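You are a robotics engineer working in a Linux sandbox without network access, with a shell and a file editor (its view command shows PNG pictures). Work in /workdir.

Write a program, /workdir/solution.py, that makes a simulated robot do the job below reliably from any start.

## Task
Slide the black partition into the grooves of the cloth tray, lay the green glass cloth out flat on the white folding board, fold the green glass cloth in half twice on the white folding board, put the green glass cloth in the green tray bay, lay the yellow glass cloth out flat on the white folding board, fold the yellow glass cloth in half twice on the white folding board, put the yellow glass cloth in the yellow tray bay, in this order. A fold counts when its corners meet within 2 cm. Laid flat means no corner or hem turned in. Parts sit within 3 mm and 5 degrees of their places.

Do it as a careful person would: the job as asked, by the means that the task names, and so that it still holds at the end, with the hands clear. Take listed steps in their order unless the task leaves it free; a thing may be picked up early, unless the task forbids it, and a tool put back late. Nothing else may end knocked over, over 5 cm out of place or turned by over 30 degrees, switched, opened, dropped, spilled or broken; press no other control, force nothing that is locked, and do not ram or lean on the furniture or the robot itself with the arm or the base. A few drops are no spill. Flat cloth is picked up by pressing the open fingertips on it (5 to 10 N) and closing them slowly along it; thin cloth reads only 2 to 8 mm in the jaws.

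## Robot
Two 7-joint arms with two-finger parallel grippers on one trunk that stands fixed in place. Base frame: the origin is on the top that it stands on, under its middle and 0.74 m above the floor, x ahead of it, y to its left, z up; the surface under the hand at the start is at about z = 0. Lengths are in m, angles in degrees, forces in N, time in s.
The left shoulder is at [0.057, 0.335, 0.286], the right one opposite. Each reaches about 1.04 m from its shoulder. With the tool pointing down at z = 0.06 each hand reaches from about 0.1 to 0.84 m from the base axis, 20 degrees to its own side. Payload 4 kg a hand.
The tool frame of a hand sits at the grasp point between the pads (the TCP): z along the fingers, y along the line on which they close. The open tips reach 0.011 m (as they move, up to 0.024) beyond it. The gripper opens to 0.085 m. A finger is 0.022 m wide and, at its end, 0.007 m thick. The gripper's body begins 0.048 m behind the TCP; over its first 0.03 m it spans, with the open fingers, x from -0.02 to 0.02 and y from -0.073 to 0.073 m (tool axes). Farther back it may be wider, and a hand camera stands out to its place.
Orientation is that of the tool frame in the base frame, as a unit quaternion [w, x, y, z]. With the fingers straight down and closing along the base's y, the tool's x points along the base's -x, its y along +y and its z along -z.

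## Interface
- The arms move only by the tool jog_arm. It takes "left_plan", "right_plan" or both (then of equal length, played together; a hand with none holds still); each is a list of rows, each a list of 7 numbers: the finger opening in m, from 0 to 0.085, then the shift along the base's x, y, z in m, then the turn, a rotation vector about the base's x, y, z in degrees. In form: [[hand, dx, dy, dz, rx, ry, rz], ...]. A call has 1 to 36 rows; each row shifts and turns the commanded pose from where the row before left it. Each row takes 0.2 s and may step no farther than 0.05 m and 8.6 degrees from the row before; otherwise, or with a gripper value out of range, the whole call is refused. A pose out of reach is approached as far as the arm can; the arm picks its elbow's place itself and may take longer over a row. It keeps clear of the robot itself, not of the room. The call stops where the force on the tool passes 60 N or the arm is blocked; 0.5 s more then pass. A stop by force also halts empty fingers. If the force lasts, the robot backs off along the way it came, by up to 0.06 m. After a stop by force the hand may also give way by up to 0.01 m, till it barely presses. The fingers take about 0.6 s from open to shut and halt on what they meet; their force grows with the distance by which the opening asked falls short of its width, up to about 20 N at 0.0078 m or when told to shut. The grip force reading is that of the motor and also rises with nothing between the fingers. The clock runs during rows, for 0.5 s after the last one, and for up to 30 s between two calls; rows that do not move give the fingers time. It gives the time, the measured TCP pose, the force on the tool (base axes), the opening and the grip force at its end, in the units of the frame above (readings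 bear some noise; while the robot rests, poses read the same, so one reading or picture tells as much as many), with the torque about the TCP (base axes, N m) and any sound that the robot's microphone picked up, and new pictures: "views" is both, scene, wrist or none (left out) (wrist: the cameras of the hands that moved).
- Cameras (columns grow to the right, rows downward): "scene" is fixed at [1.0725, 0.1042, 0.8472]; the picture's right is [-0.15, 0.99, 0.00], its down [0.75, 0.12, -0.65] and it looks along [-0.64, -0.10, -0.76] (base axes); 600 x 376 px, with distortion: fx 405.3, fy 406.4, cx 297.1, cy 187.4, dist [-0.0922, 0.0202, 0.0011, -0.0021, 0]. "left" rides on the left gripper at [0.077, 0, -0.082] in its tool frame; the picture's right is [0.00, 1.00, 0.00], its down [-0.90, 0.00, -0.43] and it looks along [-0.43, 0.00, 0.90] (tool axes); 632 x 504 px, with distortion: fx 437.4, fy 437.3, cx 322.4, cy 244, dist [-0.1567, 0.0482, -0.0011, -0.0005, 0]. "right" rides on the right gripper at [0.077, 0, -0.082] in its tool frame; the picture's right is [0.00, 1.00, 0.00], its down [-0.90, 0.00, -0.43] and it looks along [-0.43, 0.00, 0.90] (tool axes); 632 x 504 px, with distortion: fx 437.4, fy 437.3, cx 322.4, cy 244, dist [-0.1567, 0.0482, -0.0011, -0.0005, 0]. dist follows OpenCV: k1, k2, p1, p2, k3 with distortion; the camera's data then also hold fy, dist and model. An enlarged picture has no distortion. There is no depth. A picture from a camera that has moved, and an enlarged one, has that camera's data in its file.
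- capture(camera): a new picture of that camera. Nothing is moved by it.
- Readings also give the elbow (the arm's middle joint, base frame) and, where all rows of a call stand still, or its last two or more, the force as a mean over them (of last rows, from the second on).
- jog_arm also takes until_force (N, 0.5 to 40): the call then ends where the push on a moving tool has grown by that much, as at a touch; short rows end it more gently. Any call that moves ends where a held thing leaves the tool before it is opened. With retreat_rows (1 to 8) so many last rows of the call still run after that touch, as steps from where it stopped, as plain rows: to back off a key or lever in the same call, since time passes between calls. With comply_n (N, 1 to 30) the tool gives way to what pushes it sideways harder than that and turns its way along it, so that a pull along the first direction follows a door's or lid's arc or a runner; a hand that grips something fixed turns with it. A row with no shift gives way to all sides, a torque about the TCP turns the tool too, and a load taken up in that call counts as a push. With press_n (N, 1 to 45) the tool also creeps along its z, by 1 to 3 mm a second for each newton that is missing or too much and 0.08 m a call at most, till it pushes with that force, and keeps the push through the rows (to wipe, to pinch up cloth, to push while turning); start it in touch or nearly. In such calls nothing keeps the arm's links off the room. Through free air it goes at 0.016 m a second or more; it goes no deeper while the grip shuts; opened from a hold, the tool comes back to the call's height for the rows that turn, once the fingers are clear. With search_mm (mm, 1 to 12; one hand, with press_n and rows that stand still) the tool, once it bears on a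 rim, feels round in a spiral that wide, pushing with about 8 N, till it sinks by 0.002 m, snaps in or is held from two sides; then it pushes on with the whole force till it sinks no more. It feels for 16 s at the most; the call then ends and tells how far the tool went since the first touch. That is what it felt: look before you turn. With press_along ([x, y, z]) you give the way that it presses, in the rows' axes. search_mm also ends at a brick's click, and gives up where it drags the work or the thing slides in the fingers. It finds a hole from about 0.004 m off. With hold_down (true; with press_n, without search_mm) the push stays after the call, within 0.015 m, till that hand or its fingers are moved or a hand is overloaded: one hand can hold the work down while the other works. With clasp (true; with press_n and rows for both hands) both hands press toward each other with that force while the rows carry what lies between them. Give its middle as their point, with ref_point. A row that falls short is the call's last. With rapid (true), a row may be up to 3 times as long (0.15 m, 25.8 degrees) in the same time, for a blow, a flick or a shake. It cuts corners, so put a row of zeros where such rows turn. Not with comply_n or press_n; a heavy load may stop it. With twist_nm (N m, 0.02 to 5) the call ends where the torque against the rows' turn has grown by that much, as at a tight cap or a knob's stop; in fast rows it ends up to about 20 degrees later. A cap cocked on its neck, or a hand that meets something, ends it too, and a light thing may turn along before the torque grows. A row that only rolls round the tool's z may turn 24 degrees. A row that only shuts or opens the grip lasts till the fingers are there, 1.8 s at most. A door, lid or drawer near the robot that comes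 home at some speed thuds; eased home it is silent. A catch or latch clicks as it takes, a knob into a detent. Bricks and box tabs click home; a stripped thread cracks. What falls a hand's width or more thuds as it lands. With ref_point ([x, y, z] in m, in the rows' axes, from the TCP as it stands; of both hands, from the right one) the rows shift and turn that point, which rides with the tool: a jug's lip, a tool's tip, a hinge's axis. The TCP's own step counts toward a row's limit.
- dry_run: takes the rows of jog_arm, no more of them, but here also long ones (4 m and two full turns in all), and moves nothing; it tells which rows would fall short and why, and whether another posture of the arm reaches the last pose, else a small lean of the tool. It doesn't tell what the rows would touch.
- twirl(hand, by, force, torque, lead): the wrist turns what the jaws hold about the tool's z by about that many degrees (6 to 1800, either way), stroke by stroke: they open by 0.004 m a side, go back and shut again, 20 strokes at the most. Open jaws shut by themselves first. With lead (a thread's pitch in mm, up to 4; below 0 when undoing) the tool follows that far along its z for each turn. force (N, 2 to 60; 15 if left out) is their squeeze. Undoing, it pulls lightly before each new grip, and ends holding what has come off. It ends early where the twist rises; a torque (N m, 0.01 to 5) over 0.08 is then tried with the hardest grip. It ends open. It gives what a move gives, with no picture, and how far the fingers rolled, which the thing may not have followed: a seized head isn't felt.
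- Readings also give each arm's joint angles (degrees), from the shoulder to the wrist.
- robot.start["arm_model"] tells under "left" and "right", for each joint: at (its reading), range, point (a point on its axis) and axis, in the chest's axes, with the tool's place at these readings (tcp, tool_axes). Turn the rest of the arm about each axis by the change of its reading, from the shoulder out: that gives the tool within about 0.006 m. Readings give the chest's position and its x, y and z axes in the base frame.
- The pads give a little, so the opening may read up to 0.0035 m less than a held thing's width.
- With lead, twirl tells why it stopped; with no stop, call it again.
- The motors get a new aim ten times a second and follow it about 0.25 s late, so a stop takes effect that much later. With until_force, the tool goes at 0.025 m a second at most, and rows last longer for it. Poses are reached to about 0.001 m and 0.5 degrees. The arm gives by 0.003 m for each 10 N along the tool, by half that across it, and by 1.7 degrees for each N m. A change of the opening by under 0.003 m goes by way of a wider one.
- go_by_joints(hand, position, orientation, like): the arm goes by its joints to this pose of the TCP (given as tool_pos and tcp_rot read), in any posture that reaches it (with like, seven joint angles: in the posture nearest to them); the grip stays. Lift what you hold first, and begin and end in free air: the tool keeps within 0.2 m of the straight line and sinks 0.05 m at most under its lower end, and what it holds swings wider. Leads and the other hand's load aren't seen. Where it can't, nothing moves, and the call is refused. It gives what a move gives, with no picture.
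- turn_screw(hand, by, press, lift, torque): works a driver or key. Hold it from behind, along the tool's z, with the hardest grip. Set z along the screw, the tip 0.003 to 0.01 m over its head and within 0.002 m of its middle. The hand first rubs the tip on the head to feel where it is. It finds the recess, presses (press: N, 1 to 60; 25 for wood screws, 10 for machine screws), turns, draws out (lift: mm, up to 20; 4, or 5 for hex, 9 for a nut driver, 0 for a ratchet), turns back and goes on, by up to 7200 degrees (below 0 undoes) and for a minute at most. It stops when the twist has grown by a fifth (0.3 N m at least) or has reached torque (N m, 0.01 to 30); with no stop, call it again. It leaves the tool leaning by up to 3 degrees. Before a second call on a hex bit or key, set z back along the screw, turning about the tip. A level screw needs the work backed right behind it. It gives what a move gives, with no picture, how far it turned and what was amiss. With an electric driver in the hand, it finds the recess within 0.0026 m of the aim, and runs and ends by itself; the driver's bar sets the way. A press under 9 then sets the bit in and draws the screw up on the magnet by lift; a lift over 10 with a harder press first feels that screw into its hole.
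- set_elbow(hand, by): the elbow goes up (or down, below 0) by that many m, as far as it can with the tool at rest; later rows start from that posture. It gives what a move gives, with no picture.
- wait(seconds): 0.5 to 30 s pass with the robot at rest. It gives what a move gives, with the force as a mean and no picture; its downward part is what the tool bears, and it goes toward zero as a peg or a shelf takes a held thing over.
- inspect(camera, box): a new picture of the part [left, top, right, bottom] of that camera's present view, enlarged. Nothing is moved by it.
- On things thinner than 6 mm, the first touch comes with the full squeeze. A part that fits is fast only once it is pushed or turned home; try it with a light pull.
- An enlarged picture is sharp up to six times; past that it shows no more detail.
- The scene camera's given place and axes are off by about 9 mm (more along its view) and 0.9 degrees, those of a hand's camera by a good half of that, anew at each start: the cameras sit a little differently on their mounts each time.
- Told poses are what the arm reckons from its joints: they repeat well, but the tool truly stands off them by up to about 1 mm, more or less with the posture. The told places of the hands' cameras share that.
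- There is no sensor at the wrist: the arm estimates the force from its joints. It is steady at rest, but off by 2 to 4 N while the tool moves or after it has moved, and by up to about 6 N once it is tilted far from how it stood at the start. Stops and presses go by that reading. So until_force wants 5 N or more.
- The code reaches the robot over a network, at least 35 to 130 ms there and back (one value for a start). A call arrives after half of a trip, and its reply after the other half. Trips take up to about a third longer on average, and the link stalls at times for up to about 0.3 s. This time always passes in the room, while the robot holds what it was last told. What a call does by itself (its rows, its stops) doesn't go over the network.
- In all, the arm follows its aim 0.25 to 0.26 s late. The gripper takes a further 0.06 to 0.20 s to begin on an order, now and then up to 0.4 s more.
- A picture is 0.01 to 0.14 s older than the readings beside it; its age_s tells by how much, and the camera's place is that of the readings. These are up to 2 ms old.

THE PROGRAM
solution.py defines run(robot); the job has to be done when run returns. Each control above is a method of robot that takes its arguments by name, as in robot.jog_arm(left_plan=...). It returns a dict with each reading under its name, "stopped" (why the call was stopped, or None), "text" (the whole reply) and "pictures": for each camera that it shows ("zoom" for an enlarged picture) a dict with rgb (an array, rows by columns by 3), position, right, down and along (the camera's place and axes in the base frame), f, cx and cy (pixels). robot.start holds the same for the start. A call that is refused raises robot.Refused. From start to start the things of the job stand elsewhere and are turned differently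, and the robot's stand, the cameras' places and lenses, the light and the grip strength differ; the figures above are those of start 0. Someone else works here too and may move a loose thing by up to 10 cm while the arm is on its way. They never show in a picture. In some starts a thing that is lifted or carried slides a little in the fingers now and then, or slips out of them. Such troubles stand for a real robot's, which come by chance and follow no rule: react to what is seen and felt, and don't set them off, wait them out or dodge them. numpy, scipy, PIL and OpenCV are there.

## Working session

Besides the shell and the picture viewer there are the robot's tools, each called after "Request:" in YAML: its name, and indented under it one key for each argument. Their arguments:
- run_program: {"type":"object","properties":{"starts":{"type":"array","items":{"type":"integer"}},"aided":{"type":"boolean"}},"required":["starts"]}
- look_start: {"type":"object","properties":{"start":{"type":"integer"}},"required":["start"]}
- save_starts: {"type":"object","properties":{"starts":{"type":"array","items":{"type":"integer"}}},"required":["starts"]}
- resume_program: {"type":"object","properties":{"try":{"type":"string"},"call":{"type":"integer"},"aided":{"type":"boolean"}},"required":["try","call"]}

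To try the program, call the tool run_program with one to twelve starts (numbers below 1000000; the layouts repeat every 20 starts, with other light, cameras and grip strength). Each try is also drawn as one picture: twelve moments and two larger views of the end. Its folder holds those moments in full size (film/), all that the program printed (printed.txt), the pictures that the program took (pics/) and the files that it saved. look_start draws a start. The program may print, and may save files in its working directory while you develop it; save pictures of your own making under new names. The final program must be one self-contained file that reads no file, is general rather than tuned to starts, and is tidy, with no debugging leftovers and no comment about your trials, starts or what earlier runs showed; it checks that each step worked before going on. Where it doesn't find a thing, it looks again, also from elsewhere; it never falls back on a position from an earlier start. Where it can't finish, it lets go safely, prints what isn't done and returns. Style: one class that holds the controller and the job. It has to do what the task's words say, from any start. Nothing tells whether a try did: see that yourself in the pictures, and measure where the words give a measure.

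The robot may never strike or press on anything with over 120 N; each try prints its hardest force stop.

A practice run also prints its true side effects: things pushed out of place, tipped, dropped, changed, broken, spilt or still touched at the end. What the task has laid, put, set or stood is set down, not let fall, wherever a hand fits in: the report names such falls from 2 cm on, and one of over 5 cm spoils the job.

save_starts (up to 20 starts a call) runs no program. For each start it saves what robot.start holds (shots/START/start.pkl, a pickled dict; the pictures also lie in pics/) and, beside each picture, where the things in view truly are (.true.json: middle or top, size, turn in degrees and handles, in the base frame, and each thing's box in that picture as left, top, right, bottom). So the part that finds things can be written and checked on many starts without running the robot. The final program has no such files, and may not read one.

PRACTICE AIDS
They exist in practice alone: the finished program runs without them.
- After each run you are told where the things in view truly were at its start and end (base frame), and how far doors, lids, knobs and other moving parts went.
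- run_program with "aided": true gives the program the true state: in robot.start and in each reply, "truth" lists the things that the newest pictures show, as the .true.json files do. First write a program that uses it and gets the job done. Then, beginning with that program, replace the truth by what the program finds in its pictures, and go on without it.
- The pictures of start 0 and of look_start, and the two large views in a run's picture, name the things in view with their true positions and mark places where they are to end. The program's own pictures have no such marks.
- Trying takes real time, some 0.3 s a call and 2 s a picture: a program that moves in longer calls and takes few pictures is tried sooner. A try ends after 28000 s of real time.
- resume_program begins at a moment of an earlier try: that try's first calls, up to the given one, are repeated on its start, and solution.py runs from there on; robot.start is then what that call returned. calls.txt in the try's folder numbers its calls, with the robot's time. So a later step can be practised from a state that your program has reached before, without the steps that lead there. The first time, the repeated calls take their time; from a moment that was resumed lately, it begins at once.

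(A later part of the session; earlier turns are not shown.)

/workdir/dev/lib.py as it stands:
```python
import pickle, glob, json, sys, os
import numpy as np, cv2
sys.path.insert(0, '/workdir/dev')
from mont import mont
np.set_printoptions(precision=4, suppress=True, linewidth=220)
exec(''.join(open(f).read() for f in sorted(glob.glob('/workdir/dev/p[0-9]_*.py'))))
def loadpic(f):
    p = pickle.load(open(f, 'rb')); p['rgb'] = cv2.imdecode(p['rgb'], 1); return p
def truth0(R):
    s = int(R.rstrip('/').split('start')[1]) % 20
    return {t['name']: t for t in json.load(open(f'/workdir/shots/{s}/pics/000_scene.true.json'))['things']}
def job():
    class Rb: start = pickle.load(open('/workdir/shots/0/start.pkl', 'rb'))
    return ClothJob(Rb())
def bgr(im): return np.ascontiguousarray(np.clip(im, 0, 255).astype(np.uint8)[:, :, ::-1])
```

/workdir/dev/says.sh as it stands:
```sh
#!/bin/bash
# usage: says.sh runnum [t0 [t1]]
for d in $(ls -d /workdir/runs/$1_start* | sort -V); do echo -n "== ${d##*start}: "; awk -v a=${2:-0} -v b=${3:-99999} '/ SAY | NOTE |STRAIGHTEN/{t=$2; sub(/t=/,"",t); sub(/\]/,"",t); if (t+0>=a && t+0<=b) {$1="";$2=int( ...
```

Request:
run_program:
  starts: [100,101,102,103,104,105,106,107,108,109,110,111]
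  aided: true

```text
start 100: the program ran to its end; ended at 403 s after 236 calls; force stops 0; side effects: none; picture: runs/035_start100/film.png
truly, at the start (base frame, m): partition middle [0.32, 0.13, 0.03], turned 90.0 degrees; green glass cloth middle [0.607, -0.248, 0.016], its own corners [[0.598, -0.269, 0.001], [0.715, -0.243, 0.001], [0.599, -0.245, 0.003], [0.593, -0.234, 0.003]], 36% lying open; white folding board top [0.535, 0.105, 0.005], turned 90.0 degrees; green tray bay top [0.614, 0.415, 0.004], turned 90.0 degrees; yellow glass cloth middle [0.311, -0.198, 0.014], its own corners [[0.235, -0.152, 0.003], [0.355, -0.139, 0.001], [0.225, -0.219, 0.001], [0.23, -0.135, 0.001]], 29% lying open; yellow tray bay top [0.426, 0.415, 0.004], turned 90.0 degrees; cloth tray middle [0.52, 0.415, 0.018], turned 90.0 degrees
truly, at the end (base frame, m): partition middle [0.521, 0.415, 0.034], turned 90.0 degrees; green glass cloth middle [0.568, 0.133, 0.007], its own corners [[0.705, 0.28, 0.006], [0.697, 0.014, 0.018], [0.466, -0.001, 0.006], [0.433, 0.253, 0.008]], 95% lying open; white folding board top [0.535, 0.105, 0.005], turned 90.0 degrees; green tray bay top [0.614, 0.415, 0.004], turned 90.0 degrees; yellow glass cloth middle [0.311, -0.198, 0.014], its own corners [[0.235, -0.152, 0.003], [0.355, -0.139, 0.001], [0.225, -0.219, 0.001], [0.23, -0.135, 0.001]], 29% lying open; yellow tray bay top [0.426, 0.415, 0.004], turned 90.0 degrees; cloth tray middle [0.52, 0.415, 0.018], turned 90.0 degrees

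start 101: the program ran to its end; ended at 412 s after 214 calls; force stops 0; side effects: cloth green is still touched; picture: runs/035_start101/film.png
truly, at the start (base frame, m): partition middle [0.32, 0.13, 0.03], turned 90.0 degrees; green glass cloth middle [0.609, -0.177, 0.016], its own corners [[0.603, -0.2, 0.001], [0.715, -0.158, 0.001], [0.601, -0.176, 0.003], [0.593, -0.166, 0.003]], 36% lying open; white folding board top [0.535, 0.105, 0.005], turned 90.0 degrees; green tray bay top [0.614, 0.415, 0.004], turned 90.0 degrees; yellow glass cloth middle [0.338, -0.277, 0.014], its own corners [[0.258, -0.239, 0.003], [0.376, -0.214, 0.001], [0.255, -0.307, 0.001], [0.252, -0.222, 0.001]], 30% lying open; yellow tray bay top [0.426, 0.415, 0.004], turned 90.0 degrees; cloth tray middle [0.52, 0.415, 0.018], turned 90.0 degrees
truly, at the end (base frame, m): partition middle [0.52, 0.415, 0.034], turned 90.0 degrees; green glass cloth middle [0.535, 0.052, 0.013], its own corners [[0.346, -0.004, 0.006], [0.588, 0.07, 0.01], [0.705, 0.111, 0.01], [0.593, 0.038, 0.006]], 39% lying open; white folding board top [0.535, 0.105, 0.005], turned 90.0 degrees; green tray bay top [0.614, 0.415, 0.004], turned 90.0 degrees; yellow glass cloth middle [0.338, -0.277, 0.014], its own corners [[0.258, -0.239, 0.003], [0.376, -0.214, 0.001], [0.255, -0.307, 0.001], [0.252, -0.222, 0.001]], 30% lying open; yellow tray bay top [0.426, 0.415, 0.004], turned 90.0 degrees; cloth tray middle [0.52, 0.415, 0.018], turned 90.0 degrees; box of nitrile gloves middle [0.07, 0.52, 0.033], turned 85.0 degrees

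start 102: the program ran to its end; ended at 401 s after 203 calls; force stops 0; side effects: none; picture: runs/035_start102/film.png
truly, at the start (base frame, m): partition middle [0.32, 0.13, 0.03], turned 90.0 degrees; green glass cloth middle [0.601, -0.212, 0.016], its own corners [[0.599, -0.234, 0.001], [0.703, -0.174, 0.001], [0.593, -0.212, 0.003], [0.584, -0.203, 0.003]], 36% lying open; white folding board top [0.535, 0.105, 0.005], turned 90.0 degrees; green tray bay top [0.614, 0.415, 0.004], turned 90.0 degrees; yellow glass cloth middle [0.342, -0.263, 0.014], its own corners [[0.253, -0.258, 0.003], [0.353, -0.19, 0.001], [0.276, -0.322, 0.001], [0.241, -0.245, 0.001]], 30% lying open; yellow tray bay top [0.426, 0.415, 0.004], turned 90.0 degrees; cloth tray middle [0.52, 0.415, 0.018], turned 90.0 degrees
truly, at the end (base frame, m): partition middle [0.52, 0.416, 0.034], turned 90.0 degrees; green glass cloth middle [0.601, -0.212, 0.016], its own corners [[0.599, -0.234, 0.001], [0.703, -0.174, 0.001], [0.593, -0.212, 0.003], [0.584, -0.203, 0.003]], 36% lying open; white folding board top [0.535, 0.105, 0.005], turned 90.0 degrees; green tray bay top [0.614, 0.415, 0.004], turned 90.0 degrees; yellow glass cloth middle [0.369, -0.027, 0.015], its own corners [[0.445, -0.046, 0.006], [0.413, -0.055, 0.011], [0.456, -0.005, 0.006], [0.396, -0.129, 0.015]], 25% lying open; yellow tray bay top [0.426, 0.415, 0.004], turned 90.0 degrees; cloth tray middle [0.52, 0.415, 0.018], turned 90.0 degrees; box of nitrile gloves middle [0.07, 0.52, 0.033], turned 85.0 degrees

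start 103: the program ran to its end; ended at 401 s after 203 calls; force stops 0; side effects: cloth yellow is still touched; picture: runs/035_start103/film.png
truly, at the start (base frame, m): partition middle [0.32, 0.13, 0.03], turned 90.0 degrees; green glass cloth middle [0.593, -0.24, 0.016], its own corners [[0.581, -0.26, 0.001], [0.7, -0.25, 0.001], [0.585, -0.237, 0.003], [0.58, -0.225, 0.003]], 36% lying open; white folding board top [0.535, 0.105, 0.005], turned 90.0 degrees; green tray bay top [0.614, 0.415, 0.004], turned 90.0 degrees; yellow glass cloth middle [0.347, -0.16, 0.014], its own corners [[0.267, -0.122, 0.003], [0.385, -0.097, 0.001], [0.263, -0.19, 0.001], [0.261, -0.105, 0.001]], 30% lying open; yellow tray bay top [0.426, 0.415, 0.004], turned 90.0 degrees; cloth tray middle [0.52, 0.415, 0.018], turned 90.0 degrees
truly, at the end (base frame, m): partition middle [0.52, 0.414, 0.034], turned 90.0 degrees; green glass cloth middle [0.593, -0.24, 0.016], its own corners [[0.581, -0.26, 0.001], [0.7, -0.25, 0.001], [0.585, -0.237, 0.003], [0.58, -0.225, 0.003]], 36% lying open; white folding board top [0.535, 0.105, 0.005], turned 90.0 degrees; green tray bay top [0.614, 0.415, 0.004], turned 90.0 degrees; yellow glass cloth middle [0.516, 0.007, 0.011], its own corners [[0.345, 0.047, 0.001], [0.541, 0.11, 0.006], [0.673, 0.01, 0.008], [0.596, 0.001, 0.006]], 43% lying open; yellow tray bay top [0.426, 0.415, 0.004], turned 90.0 degrees; cloth tray middle [0.52, 0.415, 0.018], turned 90.0 degrees; box of nitrile gloves middle [0.07, 0.52, 0.033], turned 85.0 degrees

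start 104: the program ran to its end; ended at 155 s after 104 calls; force stops 0; side effects: none; picture: runs/035_start104/film.png
truly, at the start (base frame, m): partition middle [0.32, 0.13, 0.03], turned 90.0 degrees; green glass cloth middle [0.584, -0.223, 0.016], its own corners [[0.578, -0.245, 0.001], [0.691, -0.205, 0.001], [0.576, -0.222, 0.003], [0.568, -0.211, 0.003]], 35% lying open; white folding board top [0.535, 0.105, 0.005], turned 90.0 degrees; green tray bay top [0.614, 0.415, 0.004], turned 90.0 degrees; yellow glass cloth middle [0.319, -0.218, 0.014], its own corners [[0.232, -0.206, 0.003], [0.336, -0.148, 0.001], [0.249, -0.271, 0.001], [0.221, -0.192, 0.001]], 30% lying open; yellow tray bay top [0.426, 0.415, 0.004], turned 90.0 degrees; cloth tray middle [0.52, 0.415, 0.018], turned 90.0 degrees
truly, at the end (base frame, m): partition middle [0.56, 0.172, 0.007], turned 79.0 degrees; green glass cloth middle [0.584, -0.223, 0.016], its own corners [[0.578, -0.245, 0.001], [0.691, -0.205, 0.001], [0.576, -0.222, 0.003], [0.568, -0.211, 0.003]], 35% lying open; white folding board top [0.535, 0.105, 0.005], turned 90.0 degrees; green tray bay top [0.614, 0.415, 0.004], turned 90.0 degrees; yellow glass cloth middle [0.319, -0.218, 0.014], its own corners [[0.232, -0.206, 0.003], [0.336, -0.148, 0.001], [0.249, -0.271, 0.001], [0.221, -0.192, 0.001]], 30% lying open; yellow tray bay top [0.426, 0.415, 0.004], turned 90.0 degrees; cloth tray middle [0.52, 0.415, 0.018], turned 90.0 degrees; box of nitrile gloves middle [0.07, 0.52, 0.033], turned 85.0 degrees

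start 105: the program ran to its end; ended at 400 s after 197 calls; force stops 0; side effects: cloth green is still touched; picture: runs/035_start105/film.png
truly, at the start (base frame, m): partition middle [0.22, 0.18, 0.03], turned 90.0 degrees; green glass cloth middle [0.483, -0.175, 0.016], its own corners [[0.478, -0.198, 0.001], [0.587, -0.149, 0.001], [0.475, -0.174, 0.003], [0.466, -0.165, 0.003]], 36% lying open; white folding board top [0.435, 0.155, 0.005], turned 90.0 degrees; green tray bay top [0.514, 0.465, 0.004], turned 90.0 degrees; yellow glass cloth middle [0.215, -0.153, 0.014], its own corners [[0.126, -0.147, 0.003], [0.226, -0.081, 0.001], [0.148, -0.211, 0.001], [0.114, -0.133, 0.001]], 30% lying open; yellow tray bay top [0.326, 0.465, 0.004], turned 90.0 degrees; cloth tray middle [0.42, 0.465, 0.018], turned 90.0 degrees
truly, at the end (base frame, m): partition middle [0.42, 0.466, 0.034], turned 90.0 degrees; green glass cloth middle [0.411, 0.249, 0.015], its own corners [[0.595, 0.295, 0.011], [0.483, 0.25, 0.006], [0.249, 0.231, 0.006], [0.416, 0.188, 0.006]], 35% lying open; white folding board top [0.435, 0.155, 0.005], turned 90.0 degrees; green tray bay top [0.514, 0.465, 0.004], turned 90.0 degrees; yellow glass cloth middle [0.215, -0.153, 0.014], its own corners [[0.126, -0.147, 0.003], [0.226, -0.081, 0.001], [0.148, -0.211, 0.001], [0.114, -0.133, 0.001]], 30% lying open; yellow tray bay top [0.326, 0.465, 0.004], turned 90.0 degrees; cloth tray middle [0.42, 0.465, 0.018], turned 90.0 degrees; box of nitrile gloves middle [-0.03, 0.57, 0.033], turned 85.0 degrees

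start 106: the program ran to its end; ended at 411 s after 208 calls; force stops 0; side effects: cloth yellow is still touched; picture: runs/035_start106/film.png
truly, at the start (base frame, m): partition middle [0.27, 0.18, 0.03], turned 90.0 degrees; green glass cloth middle [0.576, -0.194, 0.016], its own corners [[0.567, -0.215, 0.001], [0.684, -0.194, 0.001], [0.569, -0.192, 0.003], [0.563, -0.18, 0.003]], 36% lying open; white folding board top [0.485, 0.155, 0.005], turned 90.0 degrees; green tray bay top [0.564, 0.465, 0.004], turned 90.0 degrees; yellow glass cloth middle [0.321, -0.201, 0.014], its own corners [[0.239, -0.168, 0.003], [0.354, -0.135, 0.001], [0.24, -0.236, 0.001], [0.231, -0.152, 0.001]], 30% lying open; yellow tray bay top [0.376, 0.465, 0.004], turned 90.0 degrees; cloth tray middle [0.47, 0.465, 0.018], turned 90.0 degrees
truly, at the end (base frame, m): partition middle [0.47, 0.464, 0.034], turned 90.0 degrees; green glass cloth middle [0.576, -0.194, 0.016], its own corners [[0.567, -0.215, 0.001], [0.684, -0.194, 0.001], [0.569, -0.192, 0.003], [0.563, -0.18, 0.003]], 36% lying open; white folding board top [0.485, 0.155, 0.005], turned 90.0 degrees; green tray bay top [0.564, 0.465, 0.004], turned 90.0 degrees; yellow glass cloth middle [0.478, 0.106, 0.011], its own corners [[0.284, 0.054, 0.014], [0.509, 0.009, 0.009], [0.657, 0.122, 0.006], [0.537, 0.068, 0.009]], 42% lying open; yellow tray bay top [0.376, 0.465, 0.004], turned 90.0 degrees; cloth tray middle [0.47, 0.465, 0.018], turned 90.0 degrees; box of nitrile gloves middle [0.02, 0.57, 0.033], turned 85.0 degrees

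start 107: the program ran to its end; ended at 382 s after 207 calls; force stops 0; side effects: none; picture: runs/035_start107/film.png
truly, at the start (base frame, m): partition middle [0.32, 0.13, 0.03], turned 90.0 degrees; green glass cloth middle [0.607, -0.227, 0.016], its own corners [[0.602, -0.249, 0.001], [0.712, -0.204, 0.001], [0.599, -0.226, 0.003], [0.59, -0.216, 0.003]], 36% lying open; white folding board top [0.535, 0.105, 0.005], turned 90.0 degrees; green tray bay top [0.614, 0.415, 0.004], turned 90.0 degrees; yellow glass cloth middle [0.359, -0.165, 0.014], its own corners [[0.28, -0.125, 0.003], [0.397, -0.105, 0.001], [0.275, -0.193, 0.001], [0.274, -0.108, 0.001]], 30% lying open; yellow tray bay top [0.426, 0.415, 0.004], turned 90.0 degrees; cloth tray middle [0.52, 0.415, 0.018], turned 90.0 degrees
truly, at the end (base frame, m): partition middle [0.521, 0.416, 0.034], turned 90.0 degrees; green glass cloth middle [0.615, 0.422, 0.009], its own corners [[0.69, 0.366, 0.005], [0.668, 0.363, 0.012], [0.672, 0.348, 0.007], [0.688, 0.356, 0.01]], 29% lying open; white folding board top [0.535, 0.105, 0.005], turned 90.0 degrees; green tray bay top [0.614, 0.415, 0.004], turned 90.0 degrees; yellow glass cloth middle [0.359, -0.165, 0.014], its own corners [[0.28, -0.125, 0.003], [0.397, -0.105, 0.001], [0.275, -0.193, 0.001], [0.274, -0.108, 0.001]], 30% lying open; yellow tray bay top [0.426, 0.415, 0.004], turned 90.0 degrees; cloth tray middle [0.52, 0.415, 0.018], turned 90.0 degrees

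start 108: the program ran to its end; ended at 402 s after 193 calls; force stops 0; side effects: cloth yellow is still touched; picture: runs/035_start108/film.png
truly, at the start (base frame, m): partition middle [0.32, 0.13, 0.03], turned 90.0 degrees; green glass cloth middle [0.581, -0.248, 0.016], its own corners [[0.572, -0.269, 0.001], [0.688, -0.24, 0.001], [0.573, -0.246, 0.003], [0.566, -0.235, 0.003]], 36% lying open; white folding board top [0.535, 0.105, 0.005], turned 90.0 degrees; green tray bay top [0.614, 0.415, 0.004], turned 90.0 degrees; yellow glass cloth middle [0.372, -0.216, 0.014], its own corners [[0.291, -0.181, 0.003], [0.407, -0.152, 0.001], [0.29, -0.248, 0.001], [0.284, -0.164, 0.001]], 30% lying open; yellow tray bay top [0.426, 0.415, 0.004], turned 90.0 degrees; cloth tray middle [0.52, 0.415, 0.018], turned 90.0 degrees
truly, at the end (base frame, m): partition middle [0.52, 0.416, 0.034], turned 90.0 degrees; green glass cloth middle [0.581, -0.248, 0.016], its own corners [[0.572, -0.269, 0.001], [0.688, -0.24, 0.001], [0.573, -0.246, 0.003], [0.566, -0.235, 0.003]], 36% lying open; white folding board top [0.535, 0.105, 0.005], turned 90.0 degrees; green tray bay top [0.614, 0.416, 0.004], turned 90.0 degrees; yellow glass cloth middle [0.502, 0.181, 0.011], its own corners [[0.692, 0.222, 0.015], [0.562, 0.112, 0.006], [0.318, 0.202, 0.008], [0.543, 0.11, 0.008]], 42% lying open; yellow tray bay top [0.426, 0.416, 0.004], turned 90.0 degrees; cloth tray middle [0.52, 0.416, 0.018], turned 90.0 degrees

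start 109: the program ran to its end; ended at 414 s after 196 calls; force stops 0; side effects: cloth yellow is still touched; picture: runs/035_start109/film.png
truly, at the start (base frame, m): partition middle [0.27, 0.13, 0.03], turned 90.0 degrees; green glass cloth middle [0.536, -0.244, 0.016], its own corners [[0.531, -0.266, 0.001], [0.641, -0.22, 0.001], [0.528, -0.243, 0.003], [0.519, -0.233, 0.003]], 36% lying open; white folding board top [0.485, 0.105, 0.005], turned 90.0 degrees; green tray bay top [0.564, 0.415, 0.004], turned 90.0 degrees; yellow glass cloth middle [0.285, -0.174, 0.014], its own corners [[0.203, -0.139, 0.003], [0.32, -0.107, 0.001], [0.203, -0.207, 0.001], [0.196, -0.123, 0.001]], 30% lying open; yellow tray bay top [0.376, 0.415, 0.004], turned 90.0 degrees; cloth tray middle [0.47, 0.415, 0.018], turned 90.0 degrees
truly, at the end (base frame, m): partition middle [0.471, 0.415, 0.034], turned 90.0 degrees; green glass cloth middle [0.536, -0.244, 0.016], its own corners [[0.531, -0.266, 0.001], [0.641, -0.22, 0.001], [0.528, -0.243, 0.003], [0.519, -0.233, 0.003]], 36% lying open; white folding board top [0.485, 0.105, 0.005], turned 90.0 degrees; green tray bay top [0.565, 0.415, 0.004], turned 90.0 degrees; yellow glass cloth middle [0.446, 0.202, 0.014], its own corners [[0.487, 0.109, 0.007], [0.615, 0.196, 0.006], [0.518, 0.202, 0.016], [0.293, 0.207, 0.001]], 46% lying open; yellow tray bay top [0.377, 0.415, 0.004], turned 90.0 degrees; cloth tray middle [0.471, 0.415, 0.018], turned 90.0 degrees; box of nitrile gloves middle [0.02, 0.52, 0.033], turned 85.0 degrees

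start 110: the program ran to its end; ended at 401 s after 199 calls; force stops 0; side effects: cloth yellow is still touched; picture: runs/035_start110/film.png
truly, at the start (base frame, m): partition middle [0.27, 0.13, 0.03], turned 90.0 degrees; green glass cloth middle [0.563, -0.243, 0.016], its own corners [[0.557, -0.265, 0.001], [0.67, -0.225, 0.001], [0.556, -0.242, 0.003], [0.548, -0.231, 0.003]], 35% lying open; white folding board top [0.485, 0.105, 0.005], turned 90.0 degrees; green tray bay top [0.564, 0.415, 0.004], turned 90.0 degrees; yellow glass cloth middle [0.297, -0.211, 0.014], its own corners [[0.212, -0.188, 0.003], [0.322, -0.142, 0.001], [0.221, -0.255, 0.001], [0.202, -0.173, 0.001]], 30% lying open; yellow tray bay top [0.376, 0.415, 0.004], turned 90.0 degrees; cloth tray middle [0.47, 0.415, 0.018], turned 90.0 degrees
truly, at the end (base frame, m): partition middle [0.471, 0.415, 0.034], turned 90.0 degrees; green glass cloth middle [0.563, -0.243, 0.016], its own corners [[0.557, -0.265, 0.001], [0.67, -0.225, 0.001], [0.556, -0.242, 0.003], [0.548, -0.231, 0.003]], 35% lying open; white folding board top [0.485, 0.105, 0.005], turned 90.0 degrees; green tray bay top [0.564, 0.415, 0.004], turned 90.0 degrees; yellow glass cloth middle [0.41, 0.003, 0.015], its own corners [[0.293, 0.076, 0.001], [0.357, 0.047, 0.011], [0.541, 0.083, 0.006], [0.489, -0.02, 0.006]], 37% lying open; yellow tray bay top [0.376, 0.415, 0.004], turned 90.0 degrees; cloth tray middle [0.47, 0.415, 0.018], turned 90.0 degrees

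start 111: the program ran to its end; ended at 402 s after 204 calls; force stops 0; side effects: none; picture: runs/035_start111/film.png
truly, at the start (base frame, m): partition middle [0.32, 0.18, 0.03], turned 90.0 degrees; green glass cloth middle [0.604, -0.205, 0.016], its own corners [[0.599, -0.228, 0.001], [0.709, -0.18, 0.001], [0.595, -0.205, 0.003], [0.587, -0.194, 0.003]], 36% lying open; white folding board top [0.535, 0.155, 0.005], turned 90.0 degrees; green tray bay top [0.614, 0.465, 0.004], turned 90.0 degrees; yellow glass cloth middle [0.33, -0.2, 0.014], its own corners [[0.258, -0.148, 0.003], [0.378, -0.144, 0.001], [0.242, -0.214, 0.001], [0.255, -0.13, 0.001]], 30% lying open; yellow tray bay top [0.426, 0.465, 0.004], turned 90.0 degrees; cloth tray middle [0.52, 0.465, 0.018], turned 90.0 degrees
truly, at the end (base frame, m): partition middle [0.52, 0.464, 0.034], turned 90.0 degrees; green glass cloth middle [0.494, 0.259, 0.015], its own corners [[0.378, 0.28, 0.006], [0.622, 0.263, 0.024], [0.646, 0.25, 0.01], [0.48, 0.251, 0.006]], 39% lying open; white folding board top [0.535, 0.155, 0.005], turned 90.0 degrees; green tray bay top [0.614, 0.465, 0.004], turned 90.0 degrees; yellow glass cloth middle [0.33, -0.2, 0.014], its own corners [[0.258, -0.148, 0.003], [0.378, -0.144, 0.001], [0.242, -0.214, 0.001], [0.255, -0.13, 0.001]], 30% lying open; yellow tray bay top [0.426, 0.465, 0.004], turned 90.0 degrees; cloth tray middle [0.52, 0.465, 0.018], turned 90.0 degrees
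```

```bash
cd /workdir/dev; ./says.sh 035 | sed 's/STRAIGHTEN /S/g'
```

```text
== 100:  0 variant 12 green 30 0.012; 44 calib True board [0.3 0.8] tray [-0. 0.8] edge 0.213; 58 plate [ 0.3198 0.1305 -0.0051] standing 0.85 [0.32, 0.13, 0.03]; 82 slid True 0.0028; 89 partition True [0.521, 0.415, 0.034]; 92 g 0.34/0.36; 102 pinch r2.5; 115 tail d315 m0.97 a85 [147 114]; 125 Sset r; 139 pinch l2.8; 151 tail d329 m0.83 a82 [156 159] OPEN; 151 MISS r56.4; 159 g 0.61/0.64; 171 pinch l2.5 r1.9; 171 lay -1; 190 Sset r; 192 g 0.75/0.79; 208 MISS l2.8 r1.2; 211 NOTE ['right : row 8 (row 8: joint 4 at its end (1 is at the shoulder); short by 0.01 m and 0.0 degrees)']; 212 NOTE ['right : row 2 (row 2: joint 4 at its end (1 is at the shoulder); short by 0.011 m and 0.0 degrees)']; 217 g 0.81/0.84 [227 269 258 201] [3 6 0 0] [0. 0.9 0.8 0.6] in [9, 0, -1, 27]; 233 pinch l2.5 r4.0; 233 lay -1; 252 g 0.80/0.83 [233 276 275 215] [7 5 2 5] [0.4 1. 0.9 0. ] in [15, -2, -2, 30]; 266 MISS l0.0 r2.5; 274 g 0.84/0.87 [227 271 271 205] [4 4 0 0] [0.7 1. 1. 0.5] in [17, -1, -2, 31]; 285 pinch l3.7 r1.9; 285 lay -1; 304 g 0.87/0.88 [274 256 180 270] [6 1 2 6] [1. 0.9 0. 0. ] in [-2, 0, 40, 0]; 320 MISS l2.8 r0.0; 330 g 0.85/0.86 [272 247 213 261] [ 2 1 1 21] [1. 0.7 0.6 0. ] in [-1, -1, 12, -1]; 342 pinch l2.5 r2.8; 342 lay -1; 364 g 0.90/0.92 [267 272 261 238] [4 1 1 3] [0.4 1. 1. 0.8] in [4, 0, -2, 6]; 364 drag 1; 377 g 0.92/0.95 [276 279 268 223] [7 5 1 0] [0.3 0.8 1. 0. ] in [5, -1, -2, 7]; 388 MISS l0.0 r2.5; 398 g 0.92/0.95 [273 272 252 228] [8 3 3 0] [0.3 0.9 0.7 0. ] in [4, -1, -1, -2]; 402 CAP;
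== 101:  0 variant 14 green 15 0.012; 45 calib True board [-0. -0.1] tray [-0.1 -0.4] edge 0.213; 58 plate [0.3201 0.1298 0.0143] standing 0.86 [0.32, 0.13, 0.03]; 82 slid True 0.0027; 89 partition True [0.52, 0.415, 0.034]; 92 g 0.34/0.36; 106 pinch r2.7; 119 tail d269 m1.00 a87 [126 66]; 135 pinch l2.4; 147 tail d331 m0.70 a84 [138 168]; 152 MISS r56.1; 155 g 0.53/0.56; 169 pinch l4.8; 180 tail d308 m0.98 a90 [159 153]; 195 pinch r2.0; 207 tail d314 m1.00 a89 [ 96 105] OPEN; 218 MISS l0.0; 228 Sset r; 230 g 0.49/0.52; 245 pinch r3.7; 255 tail d294 m1.00 a89 [ 66 108]; 270 pinch l2.4; 282 tail d298 m0.80 a87 [54 39]; 292 Sset l; 302 pinch r3.7; 314 tail d291 m0.51 a86 [36 84]; 324 Sset r; 335 pinch l2.4; 347 tail d311 m0.96 a84 [144 138]; 355 g 0.48/0.51; 365 pinch l2.0; 377 tail d239 m0.52 a74 [108 45]; 394 pinch r2.4; 407 tail d328 m0.58 a84 [ 33 126]; 411 CAP;
== 102:  0 variant 9 yellow 30 0.012; 52 calib False board [-38.9 -26.9] tray [-0.6 -0. ] edge 0.255; 99 calib True board [-39.1 -0.3] tray [-0.7 -0.1] edge 0.236; 107 plate [ 0.3192 0.1296 -0.0412] standing 0.84 [0.32, 0.13, 0.03]; 133 slid True 0.0028; 140 partition True [0.52, 0.416, 0.034]; 144 Sset l; 147 y 0.29/0.3; 164 pinch r2.8; 177 tail d201 m0.47 a76 [ 27 105]; 188 Sset r; 199 pinch l2.8; 213 tail d186 m0.79 a94 [69 45]; 218 MISS r56.0; 221 y 0.41/0.44; 237 pinch l2.8; 250 tail d287 m0.96 a87 [ 57 108]; 255 MISS r56.0; 258 y 0.47/0.52; 273 pinch l2.4; 286 tail d277 m0.99 a86 [ 60 168]; 291 MISS r56.0; 298 y 0.50/0.54; 309 pinch l2.0; 320 tail d216 m0.95 a88 [ 54 120]; 340 pinch r3.2; 365 Sset r; 367 y 0.32/0.36; 383 pinch r5.2; 395 tail d131 m0.19 a69 [15 36]; 401 CAP;
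== 103:  0 variant 11 yellow 15 0.012; 45 calib True board [ 0.4 -0.1] tray [ 0.5 -0.1] edge 0.213; 58 plate [ 0.32 0.1296 -0.0935] standing 0.79 [0.32, 0.13, 0.03]; 82 slid True 0.0027; 88 partition True [0.52, 0.414, 0.034]; 91 Sset l; 93 y 0.29/0.3; 103 pinch r2.7; 113 tail d241 m0.92 a94 [156 180]; 122 Sgo_ r; 138 pinch l3.7; 150 tail d249 m0.50 a78 [24 24]; 159 Sgo_ l; 170 pinch r3.7; 182 tail d250 m0.97 a85 [87 93]; 192 Sset r; 206 pinch l2.4; 218 tail d337 m0.36 a75 [ 33 111]; 226 y 0.37/0.43; 238 pinch l3.1; 249 tail d286 m0.64 a82 [ 30 105]; 253 MISS r56.1; 256 y 0.37/0.42; 269 pinch l3.7; 280 tail d249 m0.81 a82 [108 48]; 300 pinch r2.7; 312 tail d299 m0.53 a86 [39 18]; 322 Sset r; 335 pinch l4.1; 348 tail d326 m0.35 a68 [84 96]; 356 Sgo_ l; 367 pinch r2.4; 381 tail d313 m0.65 a81 [33 78]; 390 Sset r; 393 y 0.41/0.45; 401 CAP;
== 104:  0 variant 19 yellow 15 0.012; 45 calib True board [-0.5 -1. ] tray [-0. -1.1] edge 0.213; 58 plate [ 0.3194 0.1288 -0.1558] standing 0.84 [0.32, 0.13, 0.03]; 78 NOTE ['stopped in row 7 (left hand): the held thing left the tool']; 78 slid False 0.0; 84 partition False [0.504, 0.175, 0.007]; 93 plate [0.5032 0.1743 0.2787] tilt 1 1.0 [0.504, 0.175, 0.007]; 103 partition False [0.528, 0.176, 0.007]; 118 plate [ 0.516 0.1757 -1.7173] tilt 1 1.0 [0.516, 0.177, 0.007]; 127 partition False [0.54, 0.176, 0.007]; 142 plate [ 0.5281 0.1757 -4.0328] tilt 1 1.0 [0.528, 0.177, 0.007]; 151 partition False [0.554, 0.172, 0.007]; 154 ERROR RuntimeError('partition');
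== 105:  0 variant 6 green 15 0.012; 18 Sgo_ r; 50 calib True board [-0.4 -0.6] tray [-0.6 -0.4] edge 0.213; 57 plate [0.2195 0.1795 0.0114] standing 0.91 [0.22, 0.18, 0.03]; 71 NOTE ['right : row 5 (row 5: the arm would meet the other arm; short by 0.005 m and 1.0 degrees)']; 72 NOTE ['right : row 1 (row 1: the arm would meet the other arm; short by 0.037 m and 6.0 degrees)']; 81 slid True 0.0028; 88 partition True [0.42, 0.466, 0.034]; 91 Sset l; 93 Sgo_ l; 98 g 0.33/0.36; 108 pinch r2.4; 120 tail d278 m0.99 a86 [162 93]; 137 pinch l2.4; 149 tail d323 m1.00 a89 [186 150] OPEN; 149 MISS r56.4; 153 NOTE ['left : row 7 (row 7: joint 4 at its end (1 is at the shoulder); short by 0.006 m and 0.0 degrees)']; 160 g 0.64/0.67; 172 pinch l2.4; 185 tail d310 m0.99 a86 [ 63 159]; 188 NOTE ['left : row 6 (row 6: joint 4 at its end (1 is at the shoulder); short by 0.004 m and 0.0 degrees)']; 190 MISS r56.4; 193 g 0.59/0.62; 206 pinch l4.4; 219 tail d245 m0.45 a87 [24 12]; 222 NOTE ['left : row 6 (row 6: joint 1, 4, 7 at its end (1 is at the shoulder); short by 0.001 m and 0.0 degrees)']; 228 Sset l; 231 Sgo_ l; 250 pinch r2.0; 263 tail d311 m0.99 a86 [102 63]; 270 Sgo_ r; 281 pinch l2.4; 295 tail d299 m0.60 a98 [ 36 126]; 298 NOTE ['left : row 7 (row 7: joint 4 at its end (1 is at the shoulder); short by 0.006 m and 0.0 degrees)']; 299 MISS r56.4; 305 g 0.39/0.43; 315 pinch l3.2; 326 tail d259 m0.57 a94 [ 24 120]; 329 NOTE ['left : row 6 (row 6: joint 4 at its end (1 is at the shoulder); short by 0.004 m and 0.0 degrees)']; 333 Sset l; 336 Sgo_ l; 351 pinch r2.4; 364 tail d283 m0.50 a88 [24 21]; 374 Sset r; 384 pinch l2.8; 397 tail d301 m0.06 a57 [24 45]; 400 NOTE ['left : row 7 (row 7: joint 4 at its end (1 is at the shoulder); short by 0.004 m and 0.0 degrees)']; 400 CAP;
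== 106:  0 variant 9 yellow 30 0.012; 48 calib True board [-0.9 -0.1] tray [-1. -0.6] edge 0.213; 62 plate [ 0.2685 0.1798 -0.0784] standing 0.77 [0.27, 0.18, 0.03]; 88 slid True 0.0026; 94 partition True [0.47, 0.464, 0.034]; 98 Sset l; 100 y 0.28/0.3; 110 pinch r2.6; 121 tail d190 m1.00 a88 [ 84 138]; 129 Sgo_ r; 139 pinch l2.0; 151 tail d317 m0.20 a66 [42 24]; 155 MISS r55.4; 161 y 0.42/0.48; 174 pinch l2.3; 187 tail d298 m0.64 a82 [117 30]; 202 pinch r5.0; 214 tail d316 m0.40 a78 [36 39]; 224 Sset r; 234 pinch l2.6; 246 tail d308 m0.73 a86 [33 63]; 251 MISS r56.4; 257 y 0.37/0.42; 268 pinch l2.6; 279 tail d259 m0.20 a70 [69 12]; 299 pinch r3.6; 311 tail d289 m0.59 a73 [63 78]; 320 Sset r; 330 pinch l6.9; 342 tail d303 m0.63 a80 [ 36 114]; 347 MISS r56.4; 353 y 0.35/0.4; 366 pinch l2.6; 379 tail d298 m0.29 a103 [21 24]; 395 pinch r1.7; 407 tail d326 m0.74 a87 [123 33]; 411 CAP;
== 107:  0 variant 8 green 30 0.012; 44 calib True board [-0.5 0.7] tray [-0.4 0.4] edge 0.213; 56 plate [0.3191 0.1303 0.0202] standing 0.84 [0.32, 0.13, 0.03]; 81 slid True 0.003; 88 partition True [0.521, 0.416, 0.034]; 91 g 0.34/0.36; 102 pinch r6.7; 114 tail d325 m0.98 a85 [126 171]; 135 pinch l3.0; 148 tail d325 m0.92 a82 [201 126] OPEN; 159 pinch r1.9; 177 Sset r; 195 pinch r1.5; 195 lay -1; 211 g 0.69/0.73; 228 pinch l1.9 r3.0; 228 lay -1; 247 g 0.94/0.97 [270 269 263 270] [3 1 1 0] [1. 0.6 1. 0.9] in [-4, -3, -1, -2]; 247 drag -1.0; 259 g 0.99/1.0 [267 278 275 280] [3 2 3 1] [0.9 0.6 0.9 1. ] in [-4, -3, -1, -2]; 278 pinch l3.0 r2.2; 279 lop 0; 279 lop 2; 293 Sgo_ r; 297 g 0.50/0.53; 297 fold1 [144 286] [[4, 7, 4], [-3, 3, 2]]; 316 pinch l3.0 r2.2; 317 lop 0; 317 lop 4; 337 g 0.25/0.28; 339 g 0.25/0.28; 339 fold2 [140 147] max 18 [[-2, -5, -3], [9, -4, 0], [1, 7, 0], [-7, 4, 1]]; 356 g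 0.26/0.28; 356 turned [141 153] max 16 [[-6, 2, -3], [-4, -8, 0], [7, -1, 1], [3, 6, 2]]; 371 pinch l4.1; 381 bay max 26 [[10, 8, -4], [-7, -10, -2], [8, -2, 1], [-11, 5, 3]]; 381 END;
== 108:  0 variant 19 yellow 15 0.012; 47 calib True board [ 0. -0.8] tray [0.9 0.1] edge 0.213; 61 plate [0.3197 0.1287 0.0303] standing 0.82 [0.32, 0.13, 0.03]; 86 slid True 0.0029; 93 partition True [0.52, 0.416, 0.034]; 96 Sset l; 98 y 0.29/0.3; 113 pinch r2.9; 124 tail d239 m0.89 a90 [156 180]; 134 Sgo_ r; 151 pinch l1.9; 164 tail d306 m0.96 a92 [ 99 117] OPEN; 164 MISS r56.4; 172 y 0.56/0.59; 187 pinch l2.4; 199 tail d331 m0.15 a66 [108 18]; 208 Sgo_ l; 220 pinch r2.9; 232 tail d311 m0.07 a58 [123 24]; 242 Sset r; 252 pinch l12.5; 265 tail d300 m0.29 a75 [69 24]; 285 pinch r2.9; 298 tail d316 m0.15 a66 [15 21]; 308 Sset r; 312 y 0.40/0.45; 328 pinch r2.4; 340 tail d286 m0.83 a83 [63 48]; 362 pinch l2.9; 376 tail d321 m0.50 a89 [15 57]; 381 MISS r56.4; 387 y 0.37/0.41; 397 NOTE ['stopped in row 2 (left hand): the held thing left the tool']; 397 MISS l0.0; 401 CAP;
== 109:  0 variant 1 yellow 30 0.012; 49 calib True board [1.8 0.9] tray [1.9 0.6] edge 0.214; 63 plate [0.2713 0.1295 0.0574] standing 0.84 [0.27, 0.13, 0.03]; 89 slid True 0.0031; 96 partition True [0.471, 0.415, 0.034]; 100 Sset l; 103 y 0.29/0.3; 118 pinch r2.7; 129 tail d245 m0.95 a92 [156 207]; 150 pinch l2.3; 163 tail d279 m0.26 a72 [24 21]; 172 Sgo_ l; 188 pinch r3.5; 201 tail d327 m0.94 a84 [132 102]; 218 pinch l2.3; 231 tail d326 m0.55 a76 [ 45 147]; 242 y 0.68/0.71; 259 pinch l2.7; 269 tail d301 m0.91 a84 [57 54]; 274 MISS r55.8; 280 y 0.38/0.41; 297 pinch l2.3; 308 tail d319 m0.51 a89 [24 33]; 325 pinch r2.3; 337 tail d326 m0.38 a74 [48 24]; 348 Sset r; 358 pinch l3.5; 372 tail d292 m0.21 a108 [48 18]; 377 MISS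 r56.6; 385 y 0.42/0.46; 399 pinch l3.9; 410 tail d288 m0.72 a81 [114 153]; 414 CAP;
== 110:  0 variant 17 yellow 30 0.012; 44 calib True board [1.5 1. ] tray [1. 0.8] edge 0.213; 57 plate [0.2712 0.1303 0.0678] standing 0.85 [0.27, 0.13, 0.03]; 81 slid True 0.0029; 88 partition True [0.471, 0.415, 0.034]; 91 Sset l; 94 y 0.28/0.3; 104 pinch r2.9; 115 tail d235 m0.29 a103 [21 39]; 135 pinch l3.6; 147 tail d268 m0.91 a82 [66 78]; 155 Sgo_ l; 166 pinch r1.6; 179 tail d343 m0.82 a79 [201 75]; 189 Sset r; 203 pinch l2.3; 215 tail d300 m0.86 a90 [105 45]; 222 y 0.45/0.49; 238 pinch l2.3; 251 tail d231 m0.53 a85 [27 18]; 259 Sgo_ l; 275 pinch r4.9; 286 tail d216 m0.45 a71 [117 51]; 296 Sset r; 306 pinch l2.3; 318 tail d258 m0.43 a105 [96 45]; 337 pinch r3.6; 349 tail d304 m0.43 a70 [138 69]; 357 y 0.39/0.44; 372 pinch r3.2; 385 tail d194 m0.90 a94 [57 57]; 395 Sset r; 401 CAP;
== 111:  0 variant 6 green 15 0.012; 47 calib True board [0.5 0.9] tray [0.4 0.3] edge 0.213; 60 plate [ 0.32 0.1802 -0.1256] standing 0.85 [0.32, 0.18, 0.03]; 83 slid True 0.0027; 90 partition True [0.52, 0.464, 0.034]; 93 g 0.34/0.36; 107 pinch r2.7; 119 tail d324 m0.05 a69 [ 36 279]; 139 pinch l3.2; 151 tail d338 m0.44 a76 [ 69 144]; 156 MISS r56.8; 162 g 0.51/0.56; 171 pinch l5.3; 184 tail d248 m1.00 a88 [126 66]; 189 MISS r56.8; 194 g 0.37/0.42; 207 pinch l2.7; 219 tail d314 m0.89 a82 [174 150]; 234 pinch r2.5; 247 tail d319 m0.72 a95 [135 39]; 256 Sset r; 271 pinch l2.5; 285 tail d306 m0.92 a89 [ 51 156]; 290 MISS r56.0; 295 g 0.39/0.43; 306 pinch l4.0; 316 tail d251 m0.94 a89 [ 54 168]; 321 MISS r56.0; 324 g 0.39/0.42; 341 pinch l2.5; 354 tail d308 m1.00 a87 [147 156]; 359 MISS r56.0; 362 g 0.57/0.61; 376 pinch l4.7; 389 tail d253 m0.99 a90 [174 66]; 393 MISS r56.0; 399 g 0.35/0.39; 402 CAP;
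```

```bash
cd /workdir/dev; python3 tags2.py 5 330 look 90 402 035_start100
```

```text
(no output)
```

View /workdir/pics/m.png

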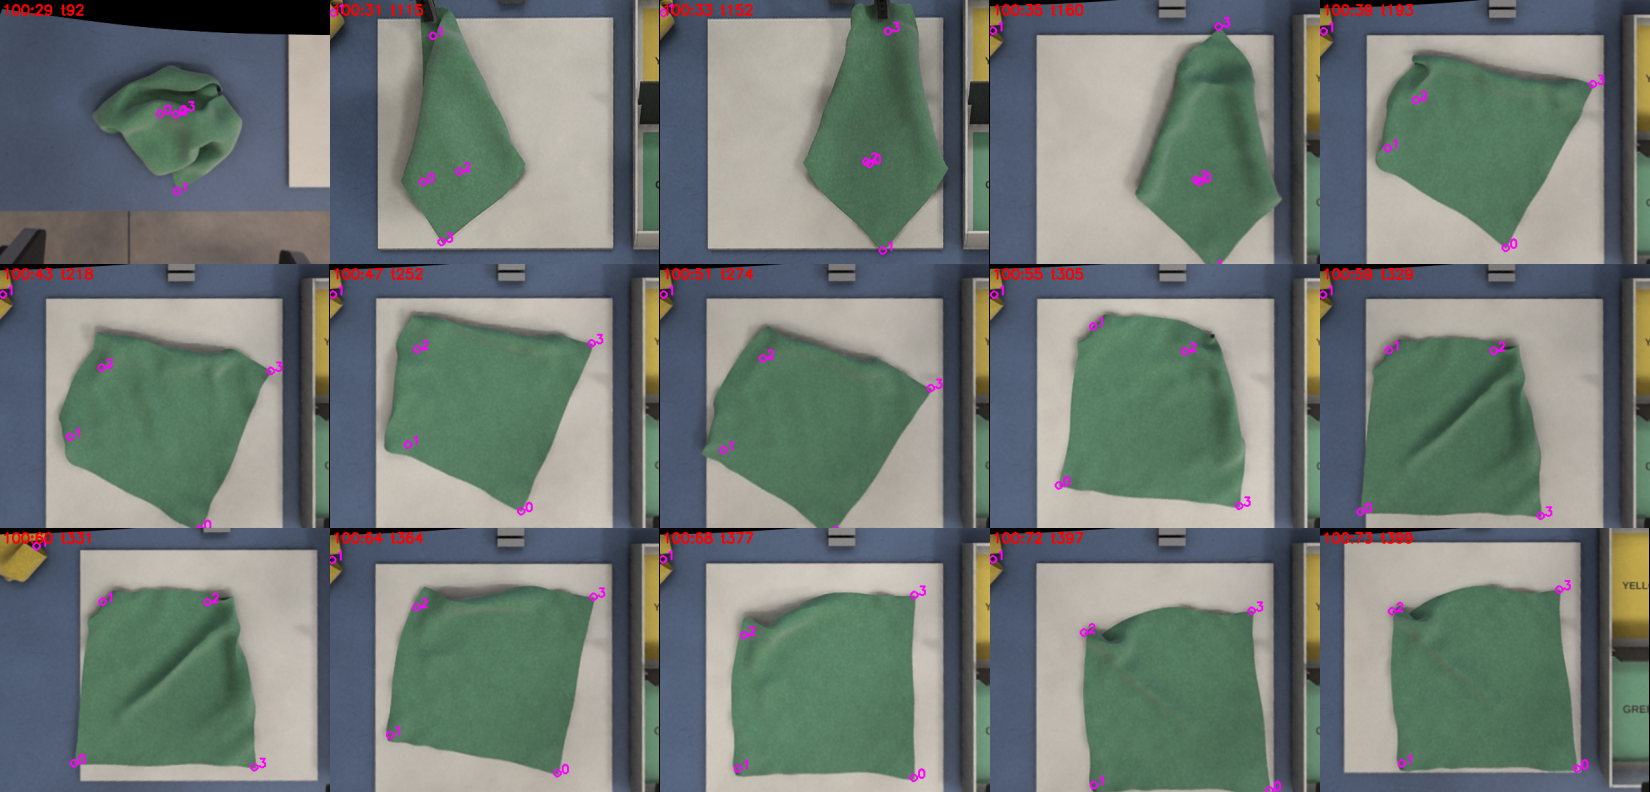

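```bash
cd /workdir/dev; python3 tags2.py 7 250 look 90 340 035_start103 035_start108 035_start109 035_start110
```

```text
(no output)
```

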